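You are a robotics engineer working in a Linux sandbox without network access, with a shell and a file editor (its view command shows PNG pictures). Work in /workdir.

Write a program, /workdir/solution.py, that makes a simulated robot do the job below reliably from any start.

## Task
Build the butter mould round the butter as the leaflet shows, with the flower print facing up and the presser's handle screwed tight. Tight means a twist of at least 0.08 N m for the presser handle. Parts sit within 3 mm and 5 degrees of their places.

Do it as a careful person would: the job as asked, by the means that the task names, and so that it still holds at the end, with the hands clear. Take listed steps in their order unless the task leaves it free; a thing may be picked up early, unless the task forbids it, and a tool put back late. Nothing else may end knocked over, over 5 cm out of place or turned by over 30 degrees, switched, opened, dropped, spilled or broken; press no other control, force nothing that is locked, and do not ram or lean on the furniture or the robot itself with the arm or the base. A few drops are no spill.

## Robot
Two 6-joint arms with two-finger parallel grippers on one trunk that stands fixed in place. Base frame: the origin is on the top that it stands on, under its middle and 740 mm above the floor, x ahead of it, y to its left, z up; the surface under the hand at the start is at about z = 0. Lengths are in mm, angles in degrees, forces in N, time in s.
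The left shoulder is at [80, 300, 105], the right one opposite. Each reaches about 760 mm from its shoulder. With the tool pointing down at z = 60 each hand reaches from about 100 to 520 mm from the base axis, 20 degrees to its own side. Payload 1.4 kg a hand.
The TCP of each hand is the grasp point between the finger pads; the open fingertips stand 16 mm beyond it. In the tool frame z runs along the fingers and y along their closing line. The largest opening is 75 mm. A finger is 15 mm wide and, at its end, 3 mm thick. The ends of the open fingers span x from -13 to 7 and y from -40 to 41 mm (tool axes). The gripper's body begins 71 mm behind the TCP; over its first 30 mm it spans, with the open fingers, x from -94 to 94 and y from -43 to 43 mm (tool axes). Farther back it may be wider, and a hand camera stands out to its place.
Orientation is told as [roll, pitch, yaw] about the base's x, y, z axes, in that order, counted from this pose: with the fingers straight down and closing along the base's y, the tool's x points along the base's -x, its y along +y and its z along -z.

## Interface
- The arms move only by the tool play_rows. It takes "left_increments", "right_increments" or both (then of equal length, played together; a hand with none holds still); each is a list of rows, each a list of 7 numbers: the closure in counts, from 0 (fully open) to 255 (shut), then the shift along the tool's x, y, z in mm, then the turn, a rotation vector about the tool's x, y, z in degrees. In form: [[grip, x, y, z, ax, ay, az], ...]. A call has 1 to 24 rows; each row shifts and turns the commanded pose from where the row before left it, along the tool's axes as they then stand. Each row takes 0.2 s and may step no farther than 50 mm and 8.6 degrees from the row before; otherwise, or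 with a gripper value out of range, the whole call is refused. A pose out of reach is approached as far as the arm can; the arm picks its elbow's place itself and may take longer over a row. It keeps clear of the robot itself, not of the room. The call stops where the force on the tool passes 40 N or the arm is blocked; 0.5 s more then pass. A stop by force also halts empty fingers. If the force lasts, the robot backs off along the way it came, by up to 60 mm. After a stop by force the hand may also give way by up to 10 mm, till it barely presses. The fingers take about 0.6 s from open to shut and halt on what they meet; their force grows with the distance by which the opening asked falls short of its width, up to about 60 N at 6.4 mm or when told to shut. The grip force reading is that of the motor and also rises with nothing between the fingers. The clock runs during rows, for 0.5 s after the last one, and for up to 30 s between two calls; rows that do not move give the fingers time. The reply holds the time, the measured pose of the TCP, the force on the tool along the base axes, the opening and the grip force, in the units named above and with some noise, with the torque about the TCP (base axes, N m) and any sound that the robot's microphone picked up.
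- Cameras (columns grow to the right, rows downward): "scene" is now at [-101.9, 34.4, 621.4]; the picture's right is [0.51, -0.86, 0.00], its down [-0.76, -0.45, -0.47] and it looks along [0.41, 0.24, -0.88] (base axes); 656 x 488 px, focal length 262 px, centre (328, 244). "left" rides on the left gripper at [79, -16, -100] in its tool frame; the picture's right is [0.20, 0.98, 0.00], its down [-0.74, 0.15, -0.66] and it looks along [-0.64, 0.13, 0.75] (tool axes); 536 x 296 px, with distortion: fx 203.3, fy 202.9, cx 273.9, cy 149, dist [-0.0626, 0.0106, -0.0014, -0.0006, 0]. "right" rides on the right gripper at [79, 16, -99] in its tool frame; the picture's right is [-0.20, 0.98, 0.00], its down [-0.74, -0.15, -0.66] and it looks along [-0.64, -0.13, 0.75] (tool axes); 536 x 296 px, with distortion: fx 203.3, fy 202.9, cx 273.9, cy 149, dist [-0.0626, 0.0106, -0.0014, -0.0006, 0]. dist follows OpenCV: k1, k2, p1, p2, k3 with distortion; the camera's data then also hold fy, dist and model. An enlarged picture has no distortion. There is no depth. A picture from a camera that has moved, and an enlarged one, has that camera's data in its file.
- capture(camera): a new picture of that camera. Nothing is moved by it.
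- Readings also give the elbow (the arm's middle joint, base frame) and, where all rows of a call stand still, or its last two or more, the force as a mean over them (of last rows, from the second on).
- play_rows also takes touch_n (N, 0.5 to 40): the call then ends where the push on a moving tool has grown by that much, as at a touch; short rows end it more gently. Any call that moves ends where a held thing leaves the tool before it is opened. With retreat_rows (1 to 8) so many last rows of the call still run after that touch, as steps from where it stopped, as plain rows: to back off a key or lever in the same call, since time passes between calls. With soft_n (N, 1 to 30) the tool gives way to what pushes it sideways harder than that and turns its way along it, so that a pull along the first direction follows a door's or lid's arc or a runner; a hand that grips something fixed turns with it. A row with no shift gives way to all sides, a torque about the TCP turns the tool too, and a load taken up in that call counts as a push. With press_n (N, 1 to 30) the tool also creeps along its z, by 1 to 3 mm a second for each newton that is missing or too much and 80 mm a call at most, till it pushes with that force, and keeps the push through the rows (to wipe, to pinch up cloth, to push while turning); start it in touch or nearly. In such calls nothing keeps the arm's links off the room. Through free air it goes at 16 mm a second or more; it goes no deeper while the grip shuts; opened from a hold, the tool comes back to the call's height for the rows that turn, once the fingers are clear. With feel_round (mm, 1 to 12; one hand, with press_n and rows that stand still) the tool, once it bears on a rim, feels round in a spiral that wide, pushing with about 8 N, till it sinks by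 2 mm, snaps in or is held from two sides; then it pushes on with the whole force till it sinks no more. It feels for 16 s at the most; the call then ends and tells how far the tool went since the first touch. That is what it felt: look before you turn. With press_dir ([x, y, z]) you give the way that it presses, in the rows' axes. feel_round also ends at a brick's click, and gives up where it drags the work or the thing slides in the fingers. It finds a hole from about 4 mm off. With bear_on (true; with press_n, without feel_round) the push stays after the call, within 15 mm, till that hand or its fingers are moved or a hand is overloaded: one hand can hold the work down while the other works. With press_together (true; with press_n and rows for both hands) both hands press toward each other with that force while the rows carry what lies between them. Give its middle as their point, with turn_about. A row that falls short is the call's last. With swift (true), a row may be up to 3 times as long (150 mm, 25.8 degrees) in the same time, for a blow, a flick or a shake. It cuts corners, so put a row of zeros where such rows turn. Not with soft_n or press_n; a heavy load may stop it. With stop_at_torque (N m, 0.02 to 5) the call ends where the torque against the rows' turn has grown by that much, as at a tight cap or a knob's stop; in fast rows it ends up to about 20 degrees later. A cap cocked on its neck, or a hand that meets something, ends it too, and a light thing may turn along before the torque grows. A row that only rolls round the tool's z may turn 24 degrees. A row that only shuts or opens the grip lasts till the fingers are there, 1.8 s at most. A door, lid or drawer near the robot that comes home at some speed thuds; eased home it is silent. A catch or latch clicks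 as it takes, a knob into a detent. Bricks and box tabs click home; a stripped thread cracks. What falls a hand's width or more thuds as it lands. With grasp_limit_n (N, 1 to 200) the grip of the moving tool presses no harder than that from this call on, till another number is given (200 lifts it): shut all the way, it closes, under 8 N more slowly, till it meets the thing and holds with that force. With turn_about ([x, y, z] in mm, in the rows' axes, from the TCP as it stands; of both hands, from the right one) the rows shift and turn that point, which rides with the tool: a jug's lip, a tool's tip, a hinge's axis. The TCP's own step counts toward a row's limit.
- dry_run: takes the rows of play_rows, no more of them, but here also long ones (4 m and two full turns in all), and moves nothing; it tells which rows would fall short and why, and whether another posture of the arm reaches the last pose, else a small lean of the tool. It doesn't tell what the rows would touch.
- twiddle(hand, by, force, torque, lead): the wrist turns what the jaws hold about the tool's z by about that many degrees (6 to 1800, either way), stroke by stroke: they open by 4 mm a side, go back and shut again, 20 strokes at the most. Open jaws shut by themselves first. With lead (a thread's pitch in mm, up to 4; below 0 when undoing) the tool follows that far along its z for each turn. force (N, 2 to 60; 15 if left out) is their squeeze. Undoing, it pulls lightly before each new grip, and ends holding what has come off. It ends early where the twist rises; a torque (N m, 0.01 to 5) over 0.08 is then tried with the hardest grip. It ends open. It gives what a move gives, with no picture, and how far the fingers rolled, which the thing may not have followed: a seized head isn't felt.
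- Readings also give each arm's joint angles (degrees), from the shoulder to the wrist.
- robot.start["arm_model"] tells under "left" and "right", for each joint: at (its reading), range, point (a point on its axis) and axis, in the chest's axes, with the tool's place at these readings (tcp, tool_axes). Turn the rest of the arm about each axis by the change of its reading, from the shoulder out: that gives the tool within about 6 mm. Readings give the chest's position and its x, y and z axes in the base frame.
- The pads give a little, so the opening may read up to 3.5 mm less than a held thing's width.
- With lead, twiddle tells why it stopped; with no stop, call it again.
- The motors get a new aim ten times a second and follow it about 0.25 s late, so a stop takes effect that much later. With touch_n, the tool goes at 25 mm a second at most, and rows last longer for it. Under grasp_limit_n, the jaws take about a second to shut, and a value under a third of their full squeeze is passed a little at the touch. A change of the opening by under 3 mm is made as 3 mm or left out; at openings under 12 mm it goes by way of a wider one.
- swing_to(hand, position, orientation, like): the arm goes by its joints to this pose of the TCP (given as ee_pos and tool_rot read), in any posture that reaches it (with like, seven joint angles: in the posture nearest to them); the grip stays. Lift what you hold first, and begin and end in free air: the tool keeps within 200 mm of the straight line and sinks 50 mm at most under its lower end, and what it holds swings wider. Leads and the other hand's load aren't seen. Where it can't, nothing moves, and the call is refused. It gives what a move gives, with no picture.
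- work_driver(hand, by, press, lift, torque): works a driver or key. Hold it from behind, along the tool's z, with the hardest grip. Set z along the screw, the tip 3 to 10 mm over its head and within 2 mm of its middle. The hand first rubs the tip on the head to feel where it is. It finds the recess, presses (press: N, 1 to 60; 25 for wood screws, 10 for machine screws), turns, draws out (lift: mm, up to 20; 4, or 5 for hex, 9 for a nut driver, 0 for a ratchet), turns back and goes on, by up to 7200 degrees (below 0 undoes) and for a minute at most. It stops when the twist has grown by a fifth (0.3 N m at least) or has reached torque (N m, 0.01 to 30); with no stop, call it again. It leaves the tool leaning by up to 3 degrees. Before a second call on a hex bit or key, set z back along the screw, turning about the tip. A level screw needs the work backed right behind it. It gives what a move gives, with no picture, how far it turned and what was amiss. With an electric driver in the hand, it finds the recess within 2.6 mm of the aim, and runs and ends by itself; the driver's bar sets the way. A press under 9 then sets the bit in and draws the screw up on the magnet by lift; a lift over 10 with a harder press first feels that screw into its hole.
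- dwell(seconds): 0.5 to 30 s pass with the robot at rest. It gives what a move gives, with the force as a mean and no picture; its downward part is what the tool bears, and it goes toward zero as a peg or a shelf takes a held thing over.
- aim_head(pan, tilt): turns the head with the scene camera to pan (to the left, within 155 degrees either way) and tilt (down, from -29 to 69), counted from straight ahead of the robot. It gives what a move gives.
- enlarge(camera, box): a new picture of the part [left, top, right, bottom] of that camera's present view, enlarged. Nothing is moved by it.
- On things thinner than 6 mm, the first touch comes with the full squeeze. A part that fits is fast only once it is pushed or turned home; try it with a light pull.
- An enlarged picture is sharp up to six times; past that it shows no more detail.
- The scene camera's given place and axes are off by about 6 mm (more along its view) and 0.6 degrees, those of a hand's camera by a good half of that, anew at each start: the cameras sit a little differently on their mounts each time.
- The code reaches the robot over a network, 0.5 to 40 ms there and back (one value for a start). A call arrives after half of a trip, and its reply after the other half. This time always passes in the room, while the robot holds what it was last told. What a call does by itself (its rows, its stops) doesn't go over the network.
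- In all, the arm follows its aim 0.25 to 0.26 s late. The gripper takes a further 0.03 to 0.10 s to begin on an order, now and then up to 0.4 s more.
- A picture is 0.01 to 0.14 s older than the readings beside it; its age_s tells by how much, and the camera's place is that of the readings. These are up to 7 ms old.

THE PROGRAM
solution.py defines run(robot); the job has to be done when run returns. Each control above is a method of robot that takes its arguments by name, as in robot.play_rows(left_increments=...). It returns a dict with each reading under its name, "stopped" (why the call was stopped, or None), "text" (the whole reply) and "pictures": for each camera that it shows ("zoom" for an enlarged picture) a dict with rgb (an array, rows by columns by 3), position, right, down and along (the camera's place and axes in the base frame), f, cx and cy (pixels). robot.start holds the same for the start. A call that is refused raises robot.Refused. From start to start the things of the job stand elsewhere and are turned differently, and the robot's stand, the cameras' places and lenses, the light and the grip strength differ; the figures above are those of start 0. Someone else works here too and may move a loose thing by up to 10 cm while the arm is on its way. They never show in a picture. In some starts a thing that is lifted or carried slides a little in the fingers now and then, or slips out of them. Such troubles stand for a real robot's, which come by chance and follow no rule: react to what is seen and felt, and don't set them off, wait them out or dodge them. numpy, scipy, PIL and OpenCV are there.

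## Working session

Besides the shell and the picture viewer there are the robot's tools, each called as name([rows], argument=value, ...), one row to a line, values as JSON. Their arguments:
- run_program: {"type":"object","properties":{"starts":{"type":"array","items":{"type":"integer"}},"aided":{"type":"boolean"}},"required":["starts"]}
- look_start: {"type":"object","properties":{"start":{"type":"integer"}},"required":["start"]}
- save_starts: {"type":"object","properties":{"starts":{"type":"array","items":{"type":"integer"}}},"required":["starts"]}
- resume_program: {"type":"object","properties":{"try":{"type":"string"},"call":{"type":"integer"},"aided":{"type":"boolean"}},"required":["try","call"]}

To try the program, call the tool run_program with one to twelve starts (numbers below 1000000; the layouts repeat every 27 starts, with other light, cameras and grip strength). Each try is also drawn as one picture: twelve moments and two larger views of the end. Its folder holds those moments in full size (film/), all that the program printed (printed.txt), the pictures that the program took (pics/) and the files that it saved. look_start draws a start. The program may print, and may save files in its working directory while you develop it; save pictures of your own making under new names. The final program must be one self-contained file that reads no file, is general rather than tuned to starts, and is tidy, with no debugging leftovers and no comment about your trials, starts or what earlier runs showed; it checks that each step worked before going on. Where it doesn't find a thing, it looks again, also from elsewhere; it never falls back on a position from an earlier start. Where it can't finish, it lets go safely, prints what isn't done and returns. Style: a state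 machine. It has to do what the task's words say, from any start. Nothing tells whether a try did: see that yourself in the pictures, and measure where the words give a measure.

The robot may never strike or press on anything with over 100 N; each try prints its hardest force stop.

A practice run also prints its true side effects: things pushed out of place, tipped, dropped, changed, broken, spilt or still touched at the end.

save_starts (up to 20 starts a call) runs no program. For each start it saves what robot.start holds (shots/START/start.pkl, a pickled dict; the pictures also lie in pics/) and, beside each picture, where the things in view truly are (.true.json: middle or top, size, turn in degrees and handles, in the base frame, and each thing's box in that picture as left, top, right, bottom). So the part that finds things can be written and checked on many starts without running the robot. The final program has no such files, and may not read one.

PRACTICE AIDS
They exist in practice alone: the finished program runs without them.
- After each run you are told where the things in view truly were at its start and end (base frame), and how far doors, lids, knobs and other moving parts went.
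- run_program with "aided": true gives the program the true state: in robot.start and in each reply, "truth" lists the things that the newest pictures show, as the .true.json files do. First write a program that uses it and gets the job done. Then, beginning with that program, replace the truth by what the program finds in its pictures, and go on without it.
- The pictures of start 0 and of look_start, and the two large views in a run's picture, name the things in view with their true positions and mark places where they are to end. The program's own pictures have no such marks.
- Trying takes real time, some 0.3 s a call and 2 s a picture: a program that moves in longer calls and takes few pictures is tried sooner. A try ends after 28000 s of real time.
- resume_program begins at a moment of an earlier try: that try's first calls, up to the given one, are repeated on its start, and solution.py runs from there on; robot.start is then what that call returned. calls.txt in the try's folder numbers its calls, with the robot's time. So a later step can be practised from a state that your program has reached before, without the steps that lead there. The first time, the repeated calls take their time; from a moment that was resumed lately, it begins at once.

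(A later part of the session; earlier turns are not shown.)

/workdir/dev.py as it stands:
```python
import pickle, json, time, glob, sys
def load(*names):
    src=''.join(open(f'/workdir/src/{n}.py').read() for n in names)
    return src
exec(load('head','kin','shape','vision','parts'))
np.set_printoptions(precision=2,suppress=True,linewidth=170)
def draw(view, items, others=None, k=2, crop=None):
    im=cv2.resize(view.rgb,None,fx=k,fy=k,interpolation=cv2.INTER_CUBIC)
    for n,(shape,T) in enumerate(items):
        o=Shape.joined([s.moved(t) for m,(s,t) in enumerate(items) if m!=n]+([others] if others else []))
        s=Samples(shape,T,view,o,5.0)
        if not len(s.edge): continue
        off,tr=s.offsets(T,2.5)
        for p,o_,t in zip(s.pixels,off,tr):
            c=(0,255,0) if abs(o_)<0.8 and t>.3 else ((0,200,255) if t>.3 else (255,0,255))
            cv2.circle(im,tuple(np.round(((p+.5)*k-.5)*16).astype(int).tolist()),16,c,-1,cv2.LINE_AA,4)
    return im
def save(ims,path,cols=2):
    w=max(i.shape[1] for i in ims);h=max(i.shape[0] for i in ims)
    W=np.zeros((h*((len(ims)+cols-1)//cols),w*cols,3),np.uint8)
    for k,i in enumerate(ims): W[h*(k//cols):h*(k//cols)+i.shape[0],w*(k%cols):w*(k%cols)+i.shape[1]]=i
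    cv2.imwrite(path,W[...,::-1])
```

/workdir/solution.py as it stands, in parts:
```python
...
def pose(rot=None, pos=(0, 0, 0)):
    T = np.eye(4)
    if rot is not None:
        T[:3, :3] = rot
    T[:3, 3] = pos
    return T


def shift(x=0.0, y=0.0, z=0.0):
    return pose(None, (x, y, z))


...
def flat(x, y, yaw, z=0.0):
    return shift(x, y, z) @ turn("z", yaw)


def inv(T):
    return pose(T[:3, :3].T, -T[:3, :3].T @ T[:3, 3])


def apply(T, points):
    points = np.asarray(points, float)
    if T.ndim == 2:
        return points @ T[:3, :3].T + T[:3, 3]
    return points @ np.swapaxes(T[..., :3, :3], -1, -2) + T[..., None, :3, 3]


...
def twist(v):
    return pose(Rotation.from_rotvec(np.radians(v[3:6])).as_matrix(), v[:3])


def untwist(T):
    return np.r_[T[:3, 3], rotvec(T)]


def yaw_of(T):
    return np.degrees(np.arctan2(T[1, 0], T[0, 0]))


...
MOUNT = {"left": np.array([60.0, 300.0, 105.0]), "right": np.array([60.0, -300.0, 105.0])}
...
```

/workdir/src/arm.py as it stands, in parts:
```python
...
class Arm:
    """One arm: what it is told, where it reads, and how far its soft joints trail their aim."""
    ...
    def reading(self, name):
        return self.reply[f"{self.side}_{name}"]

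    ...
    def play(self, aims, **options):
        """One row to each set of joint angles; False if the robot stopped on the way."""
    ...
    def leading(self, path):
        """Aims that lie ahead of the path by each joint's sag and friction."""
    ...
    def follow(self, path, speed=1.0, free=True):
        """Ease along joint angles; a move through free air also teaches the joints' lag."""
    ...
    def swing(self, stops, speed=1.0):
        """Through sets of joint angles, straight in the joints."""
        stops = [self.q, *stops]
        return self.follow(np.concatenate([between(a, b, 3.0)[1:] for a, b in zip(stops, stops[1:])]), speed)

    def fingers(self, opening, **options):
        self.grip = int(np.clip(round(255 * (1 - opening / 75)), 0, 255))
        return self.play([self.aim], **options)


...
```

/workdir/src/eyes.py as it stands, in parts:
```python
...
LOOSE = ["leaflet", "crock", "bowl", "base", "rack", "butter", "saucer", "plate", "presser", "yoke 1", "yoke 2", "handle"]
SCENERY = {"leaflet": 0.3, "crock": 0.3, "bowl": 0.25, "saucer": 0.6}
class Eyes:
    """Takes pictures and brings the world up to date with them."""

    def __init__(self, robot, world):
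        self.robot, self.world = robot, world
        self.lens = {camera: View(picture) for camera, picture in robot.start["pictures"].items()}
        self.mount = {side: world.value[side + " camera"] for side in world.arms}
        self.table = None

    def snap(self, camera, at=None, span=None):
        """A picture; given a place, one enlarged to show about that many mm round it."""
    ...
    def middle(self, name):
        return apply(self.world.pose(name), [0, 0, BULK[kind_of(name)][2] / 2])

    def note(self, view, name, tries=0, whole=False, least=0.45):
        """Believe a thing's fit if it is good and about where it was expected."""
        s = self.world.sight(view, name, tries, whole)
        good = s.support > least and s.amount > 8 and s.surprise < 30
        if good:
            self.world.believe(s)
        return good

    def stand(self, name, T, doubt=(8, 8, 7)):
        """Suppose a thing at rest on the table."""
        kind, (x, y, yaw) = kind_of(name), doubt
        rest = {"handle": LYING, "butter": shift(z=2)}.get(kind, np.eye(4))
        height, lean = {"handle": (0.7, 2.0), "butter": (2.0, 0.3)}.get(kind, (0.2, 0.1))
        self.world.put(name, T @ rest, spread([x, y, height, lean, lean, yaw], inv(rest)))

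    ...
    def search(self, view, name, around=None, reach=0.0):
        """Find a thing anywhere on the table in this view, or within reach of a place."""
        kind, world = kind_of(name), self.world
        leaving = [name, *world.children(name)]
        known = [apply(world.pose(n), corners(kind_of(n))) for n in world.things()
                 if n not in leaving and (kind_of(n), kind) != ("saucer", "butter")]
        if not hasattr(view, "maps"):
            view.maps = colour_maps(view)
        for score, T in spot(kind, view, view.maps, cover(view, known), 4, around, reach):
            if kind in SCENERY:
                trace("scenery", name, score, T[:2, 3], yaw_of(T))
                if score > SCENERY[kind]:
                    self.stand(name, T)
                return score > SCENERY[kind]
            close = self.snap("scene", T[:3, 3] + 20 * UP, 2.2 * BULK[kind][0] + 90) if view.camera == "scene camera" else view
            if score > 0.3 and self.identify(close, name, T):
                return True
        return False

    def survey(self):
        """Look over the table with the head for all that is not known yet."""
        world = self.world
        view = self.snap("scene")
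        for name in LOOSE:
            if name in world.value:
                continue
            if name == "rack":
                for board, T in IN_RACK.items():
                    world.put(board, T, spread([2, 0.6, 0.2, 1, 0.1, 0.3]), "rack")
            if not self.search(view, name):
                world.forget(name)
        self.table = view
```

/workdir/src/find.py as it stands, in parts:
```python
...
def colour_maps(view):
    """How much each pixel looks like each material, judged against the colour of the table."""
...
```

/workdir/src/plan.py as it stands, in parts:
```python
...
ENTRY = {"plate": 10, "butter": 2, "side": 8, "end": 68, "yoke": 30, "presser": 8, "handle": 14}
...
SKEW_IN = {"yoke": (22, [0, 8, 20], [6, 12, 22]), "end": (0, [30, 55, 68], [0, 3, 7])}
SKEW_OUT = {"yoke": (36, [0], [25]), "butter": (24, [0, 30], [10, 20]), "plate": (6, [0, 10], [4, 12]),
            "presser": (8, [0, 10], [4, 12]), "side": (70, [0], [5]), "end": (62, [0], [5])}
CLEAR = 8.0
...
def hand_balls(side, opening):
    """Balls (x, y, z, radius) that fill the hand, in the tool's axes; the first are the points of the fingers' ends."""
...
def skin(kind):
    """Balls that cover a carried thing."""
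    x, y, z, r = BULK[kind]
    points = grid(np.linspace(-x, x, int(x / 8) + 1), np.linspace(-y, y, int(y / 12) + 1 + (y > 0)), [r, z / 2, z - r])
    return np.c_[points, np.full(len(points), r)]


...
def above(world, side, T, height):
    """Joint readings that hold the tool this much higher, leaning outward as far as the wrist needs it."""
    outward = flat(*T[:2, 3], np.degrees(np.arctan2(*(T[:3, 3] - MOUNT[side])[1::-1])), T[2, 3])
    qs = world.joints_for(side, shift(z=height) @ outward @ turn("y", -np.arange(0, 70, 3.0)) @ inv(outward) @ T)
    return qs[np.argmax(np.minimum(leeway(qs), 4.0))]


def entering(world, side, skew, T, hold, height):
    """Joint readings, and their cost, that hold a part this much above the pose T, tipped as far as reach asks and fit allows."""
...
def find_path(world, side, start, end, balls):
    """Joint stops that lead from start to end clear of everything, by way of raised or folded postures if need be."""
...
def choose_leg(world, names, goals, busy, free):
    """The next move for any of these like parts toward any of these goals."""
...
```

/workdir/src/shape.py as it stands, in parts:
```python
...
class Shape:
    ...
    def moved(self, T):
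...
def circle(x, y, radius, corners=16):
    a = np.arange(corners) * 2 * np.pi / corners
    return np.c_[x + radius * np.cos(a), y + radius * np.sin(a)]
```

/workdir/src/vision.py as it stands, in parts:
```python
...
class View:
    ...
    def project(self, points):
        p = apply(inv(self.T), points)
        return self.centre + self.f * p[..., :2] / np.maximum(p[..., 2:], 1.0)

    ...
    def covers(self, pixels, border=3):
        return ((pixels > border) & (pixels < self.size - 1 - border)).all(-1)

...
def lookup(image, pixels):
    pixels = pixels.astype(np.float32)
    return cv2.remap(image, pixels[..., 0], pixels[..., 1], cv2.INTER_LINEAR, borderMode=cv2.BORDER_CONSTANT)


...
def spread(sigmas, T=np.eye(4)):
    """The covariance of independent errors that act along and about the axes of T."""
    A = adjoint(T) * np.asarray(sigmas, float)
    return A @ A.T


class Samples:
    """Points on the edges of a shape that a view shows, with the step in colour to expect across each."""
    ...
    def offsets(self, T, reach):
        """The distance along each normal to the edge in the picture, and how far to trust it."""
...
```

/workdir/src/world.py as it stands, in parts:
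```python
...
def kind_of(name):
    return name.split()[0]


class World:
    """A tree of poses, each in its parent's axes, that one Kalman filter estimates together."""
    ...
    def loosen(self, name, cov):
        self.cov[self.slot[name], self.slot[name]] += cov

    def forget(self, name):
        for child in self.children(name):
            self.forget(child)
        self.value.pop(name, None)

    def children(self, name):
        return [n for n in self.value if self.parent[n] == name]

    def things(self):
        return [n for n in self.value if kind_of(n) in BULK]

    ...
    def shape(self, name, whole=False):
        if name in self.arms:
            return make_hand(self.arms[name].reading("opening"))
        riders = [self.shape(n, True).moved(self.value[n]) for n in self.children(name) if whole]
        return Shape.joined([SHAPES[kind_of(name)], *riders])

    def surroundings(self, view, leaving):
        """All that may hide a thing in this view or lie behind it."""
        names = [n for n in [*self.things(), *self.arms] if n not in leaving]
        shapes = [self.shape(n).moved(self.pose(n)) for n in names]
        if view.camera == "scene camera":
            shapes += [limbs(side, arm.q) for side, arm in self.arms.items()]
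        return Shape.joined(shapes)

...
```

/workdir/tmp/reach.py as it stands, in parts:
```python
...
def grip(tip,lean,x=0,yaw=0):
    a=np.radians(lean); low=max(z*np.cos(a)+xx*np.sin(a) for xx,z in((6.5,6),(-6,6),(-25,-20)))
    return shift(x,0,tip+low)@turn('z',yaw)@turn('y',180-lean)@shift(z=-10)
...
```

```bash
cd /workdir
cat > src/job.py <<'E'


# ---------------------------------------------------------------- the job

PARK = {"left": np.array([135.0, 60, 25, 30, 0, 0]), "right": np.array([-135.0, 60, 25, 30, 0, 0])}
SQUEEZE = {"butter": 5.0}


class Job:
    """The state machine: each state is a method that returns the next state."""

    def __init__(self, robot):
        self.robot = robot
        self.arms = {side: Arm(robot, side) for side in MOUNT}
        self.world = World(self.arms, robot.start)
        self.eyes = Eyes(robot, self.world)
        self.filled, self.leg, self.setbacks = {}, None, 0

    def run(self, state):
        while state:
            mark(self, state)
            state = state()

    # ---- helpers

    @property
    def arm(self):
        return self.arms[self.leg.side]

    def balls(self, side):
        held = [np.c_[apply(self.world.value[n], skin(kind_of(n))[:, :3]), skin(kind_of(n))[:, 3]]
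                for n in self.world.children(side) if kind_of(n) in BULK]
        return np.concatenate([hand_balls(side, self.arms[side].reading("opening")), *held])

    def travel(self, side, q, speed=1.0):
        arm = self.arms[side]
        if np.abs(arm.q - q).max() < 1.5:
            return True
        path = find_path(self.world, side, arm.q, q, self.balls(side))
        trace("travel", side, q, "none" if path is None else len(path))
        return path is not None and arm.swing(path, speed)

    def target(self):
        """Where the carried part is to end, going by how the mould really stands."""
        leg, world = self.leg, self.world
        if leg.goal is None:
            return leg.place
        return self.seat(leg.goal) @ leg.place

    def seat(self, goal):
        world, T = self.world, PLACES[goal]
        if kind_of(goal) in ("end", "yoke", "presser"):
            a, b = (apply(world.value[self.filled[side]] @ inv(PLACES[side]), [T[0, 3], PLACES[side][1, 3], 93])
                    for side in ("side A", "side B"))
            skew = np.degrees((b[0] - a[0]) / 64) if goal != "presser" else 0
            T = flat(*((a + b) / 2)[:2], skew) @ shift(-T[0, 3]) @ T
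        if goal == "handle":
            return world.pose("presser") @ shift(z=BULK["presser"][2])
        return world.pose("base") @ T

    def posture(self, T, hold, height, skew=None):
        return entering(self.world, self.leg.side, skew, T, hold, height)[0]

    def pick_posture(self, height):
        leg = self.leg
        return self.posture(self.source @ leg.spin, leg.grip.T, height, SKEW_OUT.get(kind_of(leg.name)))

    def place_posture(self, height, offset=np.eye(4)):
        leg = self.leg
        skew = SKEW_IN.get(kind_of(leg.name)) if leg.goal else None
        return self.posture(self.target() @ offset, inv(self.world.value[leg.name]), height, skew)

    def misplacement(self):
        """Shift and turn of the part from its target, in the target's axes."""
        return untwist(inv(self.target()) @ self.world.pose(self.leg.name))

    def holding(self):
        return -4.5 < self.arm.reading("opening") - self.leg.grip.width < 2.5

    def setback(self, reason, state):
        trace("SETBACK", reason)
        self.setbacks += 1
        self.reason = reason
        return state if self.setbacks < 1 else self.give_up

    def watch(self, tries=0):
        """Look at the carried part and the mould together, as a whole and close up."""
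        leg, eyes, world = self.leg, self.eyes, self.world
        near = ["base", *world.children("base")] if leg.goal else []
        seen = False
        for span in (None, 75) if leg.goal else (None,):
            view = eyes.snap(leg.side, span and apply(self.target(), [0, 0, BULK[kind_of(leg.name)][2] * 0.6]), span)
            seen |= eyes.note(view, leg.name, tries, least=0.35)
            for name in near:
                eyes.note(view, name, least=0.4)
            show(self, view, "watch")
        trace("watch", seen, self.misplacement(), "in hand", untwist(world.value[leg.name] @ leg.spin @ leg.grip.T))
        return seen

    # ---- states

    def wake(self):
        """Raise each hand, find its camera's true place by its fingers, and swing the arm out of the head's view."""
        for side, arm in self.arms.items():
            raised = np.array([-np.sign(MOUNT[side][1]) * 10, -5, 85, 20, 0, 0])
            arm.swing([arm.q - [0, 35, 0, 0, 0, 0], raised])
            for opening in (75, 25):
                arm.fingers(opening)
                view = self.eyes.snap(side)
                self.eyes.note(view, side, tries=2, least=0.3)
                show(self, view, "fingers")
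            trace("lens", side, untwist(inv(self.eyes.mount[side]) @ self.world.value[side + " camera"]))
            arm.swing([np.r_[PARK[side][0], raised[1:]], PARK[side]])
        return self.survey

    def survey(self):
        for side in MOUNT:
            self.travel(side, PARK[side])
        self.eyes.survey()
        return self.choose

    def choose(self):
        """Plan the next move for the first step of the leaflet that is not done."""
        world = self.world
        wanting = [goal for goal in PLACES if goal not in self.filled]
        if not wanting:
            return self.finish
        kind = kind_of(wanting[0])
        names = [n for n in world.things() if kind_of(n) == kind and n not in self.filled.values()]
        if not names or "base" not in world.value:
            return self.setback(f"no {kind} or no base in sight", self.survey)
        goals = {goal: self.seat(goal) for goal in wanting if kind_of(goal) == kind}
        leg = choose_leg(world, names, goals, self.leg and self.leg.side, self.eyes.bare)
        if leg is None:
            return self.setback(f"the {kind} is out of reach", self.survey)
        self.leg = leg._replace(place=inv(goals[leg.goal]) @ leg.place) if leg.goal else leg
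        self.source = world.pose(leg.name)
        self.entry = 14 if world.parent[leg.name] == "rack" else 4
        trace("LEG", leg.name, leg.side, leg.goal, "lean", np.degrees(np.arctan2(-leg.grip.T[2, 0], -leg.grip.T[2, 2])), leg.grip.T[:3, 3], leg.cost, leg.place[:3, 3])
        return self.approach

    def approach(self):
        """Bring the hand over the part and find it with the hand's camera."""
        leg, world = self.leg, self.world
        for side in MOUNT:
            if side != leg.side:
                self.travel(side, PARK[side])
        self.arm.fingers(min(leg.grip.width + 18, 75))
        if not self.travel(leg.side, above(world, leg.side, self.source @ leg.spin @ leg.grip.T, leg.grip.depth + 70)):
            return self.setback("no way to the part", self.survey)
        view = self.eyes.snap(leg.side)
        found = self.eyes.take_in(view, leg.name)
        show(self, view, "approach")
        if not found:
            world.forget(leg.name)
            return self.setback(f"the {leg.name} is gone", self.survey)
        return self.grasp

    def grasp(self):
        leg, world, arm, kind = self.leg, self.world, self.arm, kind_of(self.leg.name)
        self.source = world.pose(leg.name)
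        if not self.travel(leg.side, self.pick_posture(leg.grip.depth + 12), 0.7):
            return self.setback("no way down to the part", self.survey)
        for span in (None, 80):
            view = self.eyes.snap(leg.side, span and apply(self.source @ leg.spin, leg.grip.T[:3, 3]), span)
            self.eyes.note(view, leg.name, 1)
            show(self, view, "grasp")
        self.source = world.pose(leg.name)
        arm.follow([self.pick_posture(h) for h in np.linspace(leg.grip.depth + 6, 2.5, 4)], 0.3)
        arm.follow([self.pick_posture(0)], 0.1)
        off = untwist(inv(world.pose(leg.side)) @ self.source @ leg.spin @ leg.grip.T)
        arm.fingers(0, grasp_limit_n=SQUEEZE.get(kind, 200))
        trace("grasp", off, arm.reading("opening"), arm.reading("finger_force"))
        if not self.holding():
            return self.setback(f"missed the {leg.name}", self.survey)
        nominal = inv(leg.spin @ leg.grip.T)
        doubt = [1.5, 0.5, 1.5, 4, 4, 4] if kind == "handle" else [1.2, 0.3, 1.2, 0.6, 1.5, 0.6]
        world.put(leg.name, twist(off * [1, 0, 1, 0, 1, 0]) @ nominal, spread(doubt, inv(nominal)), leg.side)
        lift = max(self.entry + CLEAR, 20)
        arm.follow([self.pick_posture(h) for h in np.linspace(2, lift, 4)], 0.25)
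        return self.carry

    def carry(self):
        leg, world, kind = self.leg, self.world, kind_of(self.leg.name)
        entry = ENTRY[kind] if leg.goal else 0
        aside = shift(y=20) if leg.goal and kind == "side" else np.eye(4)
        tool = self.target() @ aside @ inv(world.value[leg.name])
        if not self.travel(leg.side, above(world, leg.side, tool, entry + 35), 0.7):
            return self.setback("no way to the mould", self.survey)
        if not self.holding():
            return self.setback(f"lost the {leg.name}", self.survey)
        world.loosen(leg.name, spread([1.5, 0.1, 1.5, 0.3, 2, 0.3], inv(world.value[leg.name])))
        view = self.eyes.snap(leg.side)
        self.eyes.note(view, leg.name, 2, least=0.35)
        self.eyes.take_in(view, "base")
        show(self, view, "carry")
        return self.insert if leg.goal else self.set_down

    def set_down(self):
        arm = self.arm
        arm.follow([self.place_posture(12)], 0.4)
        self.watch()
        arm.follow([self.place_posture(h) for h in (6, 2)], 0.15)
        arm.follow([self.place_posture(-2)], 0.08, free=False)
        trace("down", self.misplacement())
        return self.release

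    def insert(self):
        leg, arm, kind = self.leg, self.arm, kind_of(self.leg.name)
        entry = ENTRY[kind]
        arm.follow([self.place_posture(entry + 12, shift(y=5 if kind == "side" else 0))], 0.4)
        self.watch()
        for height in (6, 2.5):
            arm.follow([self.place_posture(entry + height)], 0.1)
            trace("  fk ", self.misplacement(), arm.aim - arm.q)
            self.watch()
        mark(self, self.push)
        return self.push()

    def push(self):
        leg, arm, kind = self.leg, self.arm, kind_of(self.leg.name)
        entry = ENTRY[kind]
        depth = max(entry - 6, leg.grip.drop - 1)
        arm.follow([self.place_posture(h) for h in np.linspace(entry + 1, depth, 3)], 0.06, free=False)
        trace("pushed", self.misplacement(), arm.reading("force"))
        for size in (1.5, 2.5):
            if self.misplacement()[2] > max(entry - 2.5, leg.grip.drop + 1):
                path = [self.place_posture(depth, shift(size * np.sin(a / 3), size * np.sin(a))) for a in np.arange(1, 19) * np.pi / 3]
                arm.play(arm.leading(path))
                trace("wiggled", self.misplacement(), arm.reading("force"))
        if self.misplacement()[2] > max(entry - 2.5, leg.grip.drop + 1):
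            self.watch()
            return self.setback(f"the {leg.name} does not go in", self.survey)
        if depth > leg.grip.drop:
            arm.follow([self.place_posture(h) for h in np.linspace(depth, leg.grip.drop - 1, 5)], 0.2, free=False)
        self.watch()
        return self.screw if kind == "handle" else self.release

    def release(self):
        leg, world, arm, kind = self.leg, self.world, self.arm, kind_of(self.leg.name)
        arm.relax()
        arm.fingers(leg.grip.width + (7 if leg.grip.width < 20 and leg.goal else 14))
        hold, T = inv(world.value[leg.name]), world.pose(leg.name)
        if leg.goal:
            world.put(leg.name, inv(world.pose("base")) @ self.target(), spread([1, 1, 2, 1.5, 1.5, 1]), "base")
        else:
            self.eyes.stand(leg.name, flat(*T[:2, 3], yaw_of(T)), (2, 2, 2))
        skew = SKEW_IN.get(kind) if leg.goal else None
        arm.follow([self.posture(T, hold, h, skew) for h in np.linspace(2, leg.grip.depth + 10, 4)], 0.25)
        return self.check

    def check(self):
        leg, world = self.leg, self.world
        for span in (None, 90):
            view = self.eyes.snap(leg.side, span and self.eyes.middle(leg.name), span)
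            self.eyes.note(view, "base")
            self.eyes.note(view, leg.name, 1)
            show(self, view, "check")
        trace("CHECK", leg.name, self.misplacement())
        if leg.goal:
            self.filled[leg.goal] = leg.name
        return self.choose

    def screw(self):
        return None

    def finish(self):
        return None

    def give_up(self):
        print("Not done:", self.reason)
        return None


def run(robot):
    job = Job(robot)
    job.run(job.wake)
E
python3 - <<'E'
s=open('/workdir/src/eyes.py').read()
s=s.replace('''        good = s.support > least and s.amount > 8 and s.surprise < 30
''','''        good = s.support > least and s.amount > 8 and s.surprise < 30
        trace(" note", name, s.support, int(s.amount), s.surprise, s.move, good)
''')
s=s.replace('''    def stand(self''','''    def take_in(self, view, wanted):
        """Fit what stands in a hand's view, the largest first; look round for the wanted thing if it has moved."""
        world = self.world
        wanted = wanted if world.parent[wanted] != "rack" else "rack"
        names = [n for n in LOOSE if n in world.value and world.parent[n] is None and n not in SCENERY
                 and (n == wanted or self.faces(view, n))]
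        missed = [n for n in names if not self.note(view, n, 3, True)]
        if wanted not in missed or self.note(view, wanted, 3, True):
            return True
        return self.search(view, wanted, world.pose(wanted)[:3, 3], 150)

    def faces(self, view, name):
        offset = apply(inv(view.T), self.middle(name))
        return 50 < offset[2] < 500 and view.covers(view.project(self.middle(name)), 15)

    def bare(self, points):
        """Whether the head saw nothing but table at these points."""
        return lookup(self.table.maps["table"], self.table.project(points)[None]).mean() > 0.93

    def stand(self''')
s=s.replace('''        view = self.snap("scene")
''','''        view = self.snap("scene")
        view.maps = colour_maps(view)
''')
open('/workdir/src/eyes.py','w').write(s)
s=open('/workdir/src/arm.py').read()
s=s.replace('''    def fingers(self''','''    def relax(self):
        """Stop pressing: aim at where the arm is."""
        self.way = np.zeros(6)
        return self.play([self.q + self.lag[:, 0]])

    def fingers(self''')
open('/workdir/src/arm.py','w').write(s)
E
cat > src/harness.py <<'E'


# ================================================================ development harness
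import pickle, os, time, traceback
np.set_printoptions(precision=2, suppress=True, linewidth=200)
LOG = open("log.txt", "w")
os.makedirs("ov", exist_ok=True); os.makedirs("ck", exist_ok=True)
class Counted:
    def __init__(s, robot, n=0): s._r, s.n, s.t = robot, n, 0
    def __getattr__(s, k):
        v = getattr(s._r, k)
        if k in ("start", "Refused"): return v
        def call(**kw):
            s.n += 1; r = v(**kw); s.t = r.get("time_s", s.t)
            if r.get("stopped"): trace("STOPPED", k, r["stopped"])
            snd = r.get("sound") or r.get("sounds")
            if snd: trace("SOUND", snd)
            elif any(w in r.get("text", "") for w in ("hear", "sound", "thud", "click", "crack")): trace("TEXT", r["text"][-300:])
            return r
        return call
ROBOT = None
def trace(*a):
    print(f"{ROBOT.n:4d} {ROBOT.t:5.0f}", *[f"{x:.2f}" if isinstance(x, (float, np.floating)) else x for x in a], file=LOG, flush=True)
def show(job, view, label):
    w = job.world; view.T = w.pose(view.camera); k = 1.5
    im = cv2.resize(view.rgb, None, fx=k, fy=k, interpolation=cv2.INTER_CUBIC)
    names = [n for n in w.things() if n not in SCENERY and np.linalg.norm(w.pose(n)[:3, 3] - view.T[:3, 3]) < (450 if view.camera != "scene camera" else 2000)]
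    for n in names + ([kind_of(view.camera)] if label == "fingers" else []):
        s = Samples(w.shape(n), w.pose(n), view, w.surroundings(view, [n]), 7.0)
        if not len(s.edge): continue
        off, tr = s.offsets(w.pose(n), 2.5)
        for p, o, t in zip(s.pixels, off, tr):
            c = (0, 255, 0) if abs(o) < 0.8 and t > .3 else ((0, 200, 255) if t > .3 else (255, 0, 255))
            cv2.circle(im, tuple(np.round(((p + .5) * k - .5) * 16).astype(int).tolist()), 14, c, -1, cv2.LINE_AA, 4)
    cv2.putText(im, f"{ROBOT.n} {label}", (4, 16), 0, 0.55, (255, 255, 0), 2)
    cv2.imwrite(f"ov/{ROBOT.n:04d}.jpg", im[..., ::-1], [cv2.IMWRITE_JPEG_QUALITY, 88])
class Saver(pickle.Pickler):
    def persistent_id(s, o):
        if o is ROBOT: return "ROBOT"
        if isinstance(o, type) and globals().get(o.__name__) is o: return o.__name__
class Loader(pickle.Unpickler):
    def persistent_load(s, k): return globals()[k]
def mark(job, state):
    trace("==", state.__name__, job.leg.name if job.leg else "")
    for v in [job.eyes.table, *job.eyes.lens.values()]:
        if v is not None: v.slopes = {}
    if job.eyes.table is not None: job.eyes.table.maps = {"table": job.eyes.table.maps["table"]}; job.eyes.table.colour = None
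    for v in job.eyes.lens.values(): v.colour = v.rgb = None
    for a in job.arms.values(): a.reply = {k: v for k, v in a.reply.items() if k != "pictures"}
    if state.__name__ in CHECKPOINTS:
        with open(f"ck/{ROBOT.n:04d}.pkl", "wb") as f: Saver(f).dump((job, state.__name__, ROBOT.n))
CHECKPOINTS = ("choose", "insert", "push", "screw", "check", "grasp")
def run(robot):
    global ROBOT
    ROBOT = Counted(robot); t0 = time.time()
    try:
        if RESUME:
            job, state, ROBOT.n = Loader(open(RESUME, "rb")).load()
            job.run(getattr(job, ENTER or state))
        else:
            job = Job(ROBOT); job.run(job.wake)
    except Exception:
        trace(traceback.format_exc()); print(traceback.format_exc()[-600:])
    trace("END real", time.time() - t0, "cpu", time.process_time())
E
cat > build.py <<'E'
import sys,re,os
# build.py final | dev [checkpoint [state [extra.py]]]
src=''.join(open(f'/workdir/src/{n}.py').read() for n in 'head kin shape vision find parts arm world eyes plan job'.split())
a=sys.argv[1:]+[None]*4
if a[0]=='final':
    src=''.join(l for l in src.splitlines(True) if not re.match(r'\s*(trace|show|mark)\(',l))
else:
    src+=open('/workdir/src/harness.py').read()+f"RESUME={a[1] and a[1]!='-' and os.path.abspath(a[1])!r}\nENTER={(a[2] if a[2]!='-' else None)!r}\n"+(open(a[3]).read() if a[3] else '')
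open('/workdir/solution.py','w').write(src); compile(src,'solution.py','exec'); print(len(src.splitlines()),'lines')
E
cat > ov.py <<'E'
import sys,glob
from PIL import Image
# ov.py RUN COLS call numbers... -> tmp/a.png
fs=[f'{glob.glob("runs/"+sys.argv[1]+"*")[0]}/ov/{int(n):04d}.jpg' for n in sys.argv[3:]]; cols=int(sys.argv[2])
ims=[Image.open(f) for f in fs]; w=min(804,1500//cols); h=w*444//804
W=Image.new('RGB',(w*cols,h*((len(ims)+cols-1)//cols)))
for k,i in enumerate(ims): i.thumbnail((w,h),Image.LANCZOS); W.paste(i,(w*(k%cols),h*(k//cols)))
W.save('tmp/a.png')
E
python3 build.py dev
```

```text
1644 lines
```

run_program(starts=[9])

```text
start 9: the program ran to its end; ended at 194 s after 162 calls; force stops 0; side effects: bm end1 is still touched; picture: runs/009_start9/film.png
truly, at the start (base frame, mm): butter mould base middle [420.0, -217.0, 18.0], turned -89.0 degrees; flower print plate middle [280.0, -700.0, 6.0], turned 57.0 degrees; chilled butter block middle [233.0, -198.0, 24.0], turned -69.0 degrees; grooved side board middle [200.0, 59.0, 46.0], turned -52.0 degrees; end board middle [156.0, -35.0, 42.0], turned 38.0 degrees; clamping yoke middle [418.0, 142.0, 21.0], turned -174.0 degrees; grooved side board middle [163.0, 31.0, 46.0], turned -52.0 degrees; end board middle [98.0, 40.0, 42.0], turned 38.0 degrees; clamping yoke middle [316.0, 124.0, 21.0], turned -6.0 degrees; presser plate middle [177.0, -556.0, 15.0], turned -69.0 degrees; presser handle middle [390.0, -689.0, 17.0], turned 26.0 degrees; butter saucer middle [346.0, -479.0, 6.0], turned -87.0 degrees; leaflet middle [649.0, -256.0, 133.0], turned -98.0 degrees; cream crock middle [567.0, 253.0, 97.0], turned -87.0 degrees; board rack middle [163.0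, 31.0, 11.0], turned -52.0 degrees
truly, at the end (base frame, mm): butter mould base middle [421.0, -217.0, 18.0], turned -89.0 degrees; chilled butter block middle [420.0, -217.0, 64.0], turned 90.0 degrees; grooved side board middle [453.0, -217.0, 58.0], turned -89.0 degrees; end board middle [156.0, -35.0, 42.0], turned 38.0 degrees; clamping yoke middle [418.0, 142.0, 21.0], turned -174.0 degrees; grooved side board middle [389.0, -218.0, 58.0], turned 91.0 degrees; end board middle [98.0, 35.0, 61.0], turned 38.0 degrees; clamping yoke middle [316.0, 124.0, 21.0], turned -6.0 degrees; presser plate middle [177.0, -556.0, 15.0], turned -69.0 degrees; presser handle middle [390.0, -689.0, 17.0], turned 26.0 degrees; board rack middle [163.0, 31.0, 11.0], turned -52.0 degrees
Not done: no way to the mould
```

```bash
cd /workdir; cat $(ls -d runs/* | tail -1)/log.txt | cut -c1-170 | head -150
```

```text
   0     0 == wake 
   3     4  note left 0.86 64 4.50 [-4.27  0.61 -0.64 -0.11 -0.16  0.06] True
   5     5  note left 0.80 56 0.62 [ 0.   -0.16  0.08 -0.07  0.   -0.1 ] True
   5     5 lens left [ 0.68 -3.2  -2.38  0.18 -0.12 -0.05]
  10    18  note right 0.91 64 2.54 [-1.82 -2.36  0.28 -0.1   0.01  0.12] True
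  12    19  note right 0.91 56 0.17 [0.06 0.02 0.05 0.02 0.   0.05] True
  12    19 lens right [ 1.82 -1.51 -1.7  -0.02  0.05 -0.17]
  14    28 == survey 
  14    28 travel left [135.  60.  25.  30.   0.   0.] 1
  15    29 travel right [-135.   60.   25.   30.    0.    0.] 1
  17    30 scenery leaflet 0.70 [ 644. -252.] 81.00
  17    30 scenery crock 0.78 [560. 240.] 0.00
  17    30 scenery bowl 0.33 [ 590. -690.] 0.00
  18    30 identify base [ 416. -216.] 0.94 1.19 2.90 True
  19    30 identify rack [164.  24.] 0.72 2.33 4.61 True
  20    30 identify butter [ 226. -193.] 0.99 0.34 1.41 True
  20    30 scenery saucer 1.00 [ 338. -477.] 89.38
  21    30 identify plate [ 275. -690.] 0.93 0.82 2.23 True
  22    30 identify presser [ 170. -543.] 0.84 0.74 2.06 True
  23    30 identify yoke 1 [320. 125.] 0.82 0.61 1.07 True
  24    30 identify yoke 2 [420. 140.] 0.79 0.66 0.62 True
  25    30 identify handle [ 380. -680.] 0.84 0.37 1.00 True
  25    30 == choose 
  25    30 LEG plate right plate lean 10.00 [-1.74  0.   19.39] 0.66 [ 417.02 -216.02   25.11]
  25    30 == approach plate
  26    36 travel right [-63.18  42.98  50.3   81.68  -8.62  59.43] 1
  28    40  note plate 0.93 57 8.41 [-12.83 -11.71   5.14  -1.88   2.06   5.04] True
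  28    40  note presser 0.77 80 2.53 [-0.5   1.89 -0.11  0.05  0.14  0.6 ] True
  28    40 == grasp plate
  28    40 travel right [-63.18  42.14  63.72  65.51  -9.33  53.92] 2
  30    42  note plate 0.89 93 18.84 [-3.62  2.24 -0.43 -0.16 -0.59 -0.14] True
  31    42  note plate 0.95 140 3.14 [-0.55  0.15 -0.71  0.13  0.37 -0.16] True
  34    46 grasp [ 0.23 -1.07 -1.41  0.34  0.13  0.11] 49.10 54.90
  35    48 == carry plate
  35    48 travel right [ 10.51  20.97  86.05  71.52 -10.28  94.62] 3
  37    53  note plate 0.85 70 0.18 [ 0.43  0.01 -0.24  0.08  0.33 -0.17] True
  37    53  note base 0.84 80 10.50 [ 0.39 10.01  0.8   0.   -0.35  0.18] True
  37    53  note butter 0.90 29 16.50 [ 6.96 -3.78 -4.06 -0.6  -0.02 -0.31] True
  37    53  note presser 0.00 0 0.00 [0. 0. 0. 0. 0. 0.] False
  37    53 == insert plate
  39    54  note plate 0.87 70 0.06 [ 0.03 -0.01 -0.    0.05 -0.05 -0.04] True
  39    54  note base 0.91 92 1.56 [ 0.84  0.01  0.14  0.16 -0.31  0.06] True
  40    54  note plate 0.87 96 1.02 [ 0.14 -0.08  0.18  0.15 -0.05 -0.06] True
  40    54  note base 0.85 84 0.63 [ 0.08 -0.01 -0.03  0.18 -0.02 -0.03] True
  40    54 watch True [ 0.13  0.09 22.07  0.13  0.42  0.1 ] in hand [ 0.89  0.1  -1.42  0.26 -0.14  0.12]
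  41    56   fk  [ 0.49 -0.17 16.78 -0.08  0.11  0.18] [-0.2  -1.09  0.39 -0.32  0.57 -0.42]
  42    56  note plate 0.89 70 0.11 [-0.03 -0.01 -0.05 -0.01 -0.01  0.01] True
  42    56  note base 0.90 97 0.42 [ 0.24 -0.07 -0.22  0.01 -0.01  0.01] True
  43    56  note plate 0.91 89 0.27 [ 0.03 -0.06  0.03  0.03  0.01 -0.01] True
  43    56  note base 0.83 80 0.77 [-0.   -0.11 -0.04  0.12 -0.03 -0.05] True
  43    56 watch True [-0.3  -0.19 16.96 -0.23  0.13  0.22] in hand [ 0.9   0.12 -1.4   0.28 -0.12  0.11]
  44    58   fk  [ 0.52 -1.1  13.66 -0.35 -0.07 -0.28] [-0.23  0.34  0.38 -0.17  0.5  -0.1 ]
  45    58  note plate 0.92 70 0.10 [-0.01  0.03 -0.02  0.   -0.02  0.01] True
  45    58  note base 0.88 102 3.12 [ 0.13  0.5  -0.58  0.01  0.04  0.01] True
  46    58  note plate 0.90 89 0.31 [ 0.03 -0.02  0.02  0.07 -0.04 -0.03] True
  46    58  note base 0.80 105 3.08 [-0.16  0.27 -0.01 -0.12 -0.14 -0.03] True
  46    58 watch True [ 0.85 -1.53 14.18 -0.31 -0.1  -0.15] in hand [ 0.9   0.13 -1.4   0.33 -0.1   0.11]
  46    58 == push plate
  47    60 pushed [ 0.61 -0.85  4.15  0.09 -0.16  0.08] [-0.7, -0.3, 0.9]
  49    61  note plate 0.88 70 0.12 [-0.03  0.03  0.01 -0.   -0.01  0.01] True
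  49    61  note base 0.89 117 1.96 [-0.35 -0.19 -0.38 -0.02  0.16 -0.08] True
  50    61  note plate 0.90 106 0.18 [-0.   -0.03  0.05 -0.02  0.04  0.02] True
  50    61  note base 0.80 103 1.48 [-0.01  0.18  0.1  -0.07 -0.05  0.02] True
  50    61 watch True [-0.82 -0.97  0.65 -0.15  0.04 -0.01] in hand [ 0.89  0.13 -1.43  0.31 -0.13  0.1 ]
  50    61 == release plate
  53    64 == check plate
  54    64  note base 0.92 121 1.85 [-0.14  0.31  0.73  0.04  0.03  0.05] True
  54    64  note plate 0.92 75 0.60 [ 0.22 -0.66  0.31  0.47 -0.    0.2 ] True
  55    64  note base 0.88 153 0.91 [ 0.06  0.06  0.18 -0.04  0.01  0.06] True
  55    64  note plate 0.95 124 0.48 [ 0.07 -0.08  0.2  -0.12  0.1  -0.07] True
  55    64 CHECK plate [ 0.13 -0.73  0.36  0.35  0.06  0.1 ]
  55    64 == choose plate
  55    64 LEG butter right butter lean 0.00 [-0.  0. 32.] 0.24 [ 410.09 -217.7    37.24]
  55    64 == approach butter
  56    65 travel right [ 44.81 -14.71 114.58  76.63   0.53 -70.8 ] 2
  59    73  note base 0.87 156 2.38 [ 2.36  1.88 -3.    0.63 -0.52  0.14] True
  59    73  note rack 0.62 99 1.99 [ 0.3   0.75 -2.08  0.14 -0.18  0.02] True
  59    73  note butter 0.98 41 0.23 [-0.03  0.21  0.44  0.03  0.    0.02] True
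  59    73  note yoke 1 0.00 0 0.00 [0. 0. 0. 0. 0. 0.] False
  59    73  note yoke 2 0.82 5 0.01 [-0.03 -0.04 -0.11  0.    0.02 -0.  ] False
  59    73 == grasp butter
  59    73 travel right [ 44.99 -13.95 127.57  62.87   1.03 -70.81] 2
  61    74  note butter 0.98 52 0.14 [-0.08  0.28  0.15 -0.01 -0.02  0.  ] True
  62    74  note butter 0.99 54 0.21 [ 0.01 -0.01  0.02 -0.01 -0.05 -0.09] True
  65    79 grasp [-0.93 -0.18 -0.1   0.12 -0.15 -0.08] 43.70 12.10
  66    81 == carry butter
  66    81 travel right [ 6.61 17.13 88.37 70.8   0.78 90.41] 2
  69    90  note butter 0.75 46 0.56 [-0.27  0.17 -0.11  0.01 -1.   -0.14] True
  69    90  note base 0.90 91 0.59 [-0.19  0.51  0.27  0.04 -0.05 -0.22] True
  69    90  note presser 0.00 0 0.00 [0. 0. 0. 0. 0. 0.] False
  69    90 == insert butter
  71    92  note butter 0.69 46 0.14 [-0.01  0.12  0.02  0.03 -0.03  0.06] True
  71    92  note base 0.92 80 0.08 [ 0.02 -0.08  0.1  -0.01 -0.03 -0.05] True
  71    92  note plate 0.70 21 0.45 [ 0.5   0.04  0.01 -0.03  0.02  0.02] True
  72    92  note butter 0.82 52 2.27 [ 0.13  0.11 -0.41  0.05 -0.2   0.37] True
  72    92  note base 0.91 96 0.96 [ 0.04 -0.01 -0.19  0.18 -0.12 -0.05] True
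  72    92  note plate 0.94 15 0.02 [ 0.   -0.03  0.    0.02 -0.   -0.01] True
  72    92 watch True [-0.07 -0.54 13.82 -0.13 -0.21  0.04] in hand [-0.12  0.25  0.39 -0.08 -1.39 -0.28]
  73    94   fk  [ 0.08 -0.06  7.64  0.11 -0.06 -0.08] [-0.08 -0.31  0.31 -0.33  1.13  0.03]
  74    94  note butter 0.64 47 0.03 [-0.02  0.06  0.03  0.07 -0.01  0.01] True
  74    94  note base 0.92 85 0.27 [ 0.02  0.11  0.16 -0.03 -0.02  0.01] True
  74    94  note plate 0.72 21 0.08 [ 0.1   0.04  0.   -0.02 -0.    0.01] True
  75    94  note butter 0.64 48 0.13 [-0.    0.03 -0.04 -0.    0.04  0.05] True
  75    94  note base 0.90 93 0.46 [-0.    0.    0.    0.11  0.01 -0.05] True
  75    94  note plate 0.87 14 0.00 [ 0.   -0.01  0.    0.   -0.   -0.01] True
  75    94 watch True [-0.12  0.29  7.96  0.28 -0.02 -0.01] in hand [-0.13  0.29  0.4  -0.14 -1.36 -0.34]
  76    95   fk  [-0.13  0.07  5.2   0.23 -0.04 -0.01] [-0.12 -0.2   0.25 -0.28  1.16  0.07]
  77    95  note butter 0.63 47 0.03 [-0.02  0.04  0.    0.06  0.03 -0.  ] True
  77    95  note base 0.93 87 0.12 [ 0.03  0.06  0.08 -0.02 -0.01  0.03] True
  77    95  note plate 0.77 22 0.37 [ 0.26  0.03 -0.01 -0.01 -0.01  0.01] True
  78    95  note butter 0.85 46 0.44 [ 0.02  0.02 -0.09  0.04 -0.04  0.06] True
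  78    95  note base 0.91 87 0.57 [-0.   -0.03 -0.14  0.08 -0.02 -0.04] True
  78    95  note plate 0.87 13 0.01 [ 0.   -0.01  0.    0.   -0.    0.  ] True
  78    95 watch True [-0.21  0.    5.16  0.43 -0.05  0.04] in hand [-0.12  0.3   0.44 -0.23 -1.38 -0.38]
  78    95 == push butter
  79    97 pushed [-0.17  0.54  0.73  0.26 -0.1  -0.08] [0.2, 0.7, -0.9]
  80    97  note butter 0.62 47 0.03 [-0.01  0.04  0.03  0.07 -0.    0.  ] True
  80    97  note base 0.92 86 0.05 [-0.   -0.06  0.02 -0.02  0.01  0.  ] True
  80    97  note plate 0.78 21 0.06 [-0.06  0.03  0.01 -0.01 -0.01  0.01] True
  81    97  note butter 0.71 44 0.05 [ 0.    0.01 -0.03  0.01  0.    0.02] True
  81    97  note base 0.91 84 0.47 [-0.01 -0.04 -0.09  0.06 -0.01 -0.04] True
  81    97  note plate 0.88 11 0.07 [ 0.   -0.04  0.    0.01 -0.   -0.01] True
  81    97 watch True [-0.13  0.66  0.9   0.37 -0.06  0.02] in hand [-0.11  0.31  0.43 -0.3  -1.37 -0.4 ]
  81    97 == release butter
  84   101 == check butter
  85   101  note base 0.92 86 0.36 [ 0.34 -0.26  0.2  -0.04 -0.05  0.02] True
  85   101  note butter 0.96 50 0.66 [-0.46 -0.31  0.18  0.22 -0.55 -0.52] True
  86   101  note base 0.90 102 0.49 [ 0.05 -0.1   0.12  0.04  0.   -0.04] True
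  86   101  note butter 0.96 60 0.93 [ 0.11  0.03 -0.48  0.22  0.1  -0.16] True
  86   101 CHECK butter [-0.21 -0.3  -0.39  0.49 -0.43 -0.62]
  86   101 == choose butter
  86   101 LEG side 2 right side A lean 0.00 [75. -0. 72.] 0.36 [ 378.15 -217.84   17.34]
  86   101 == approach side 2
  87   104 travel right [ 70.6    9.48  82.78  80.92   0.43 -62.05] 2
  90   111  note rack 0.68 245 2.64 [0.11 2.74 0.58 0.19 0.12 0.15] True
  90   111  note yoke 1 0.74 32 0.09 [-0.05 -0.17  0.13 -0.03 -0.01 -0.01] True
  90   111  note yoke 2 0.75 40 0.13 [ 0.17  0.11 -0.19  0.03 -0.    0.02] True
  90   111 == grasp side 2
  90   111 travel right [ 70.14  11.6   93.57  70.81   1.01 -62.8 ] 2
  92   113  note side 2 0.82 66 1.10 [ 1.45  0.28 -0.02 -0.49  0.08 -0.19] True
  93   113  note side 2 0.82 112 0.25 [ 0.11  0.15  0.09  0.09  0.05 -0.06] True
  96   117 grasp [ 0.13 -0.39  0.03  0.02  0.07  0.18] 11.50 54.80
  97   119 == carry side 2
  97   119 travel right [ 21.11   9.46  91.75  75.3    0.79 105.  ] 6
 101   131  note side 2 0.68 40 0.20 [-0.44  0.24  0.9   0.08  0.25 -0.02] True
 101   131  note base 0.85 168 0.33 [ 0.64  0.32  0.11  0.08 -0.03 -0.07] True
 101   131 == insert side 2
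 103   133  note side 2 0.70 40 0.03 [ 0.05 -0.05  0.05 -0.06 -0.02 -0.01] True
 103   133  note base 0.91 99 1.55 [-0.74  0.11 -0.16  0.    0.01 -0.07] True
 103   133  note butter 0.92 24 0.30 [ 0.21  0.05  0.13  0.06  0.1  -0.03] True
```

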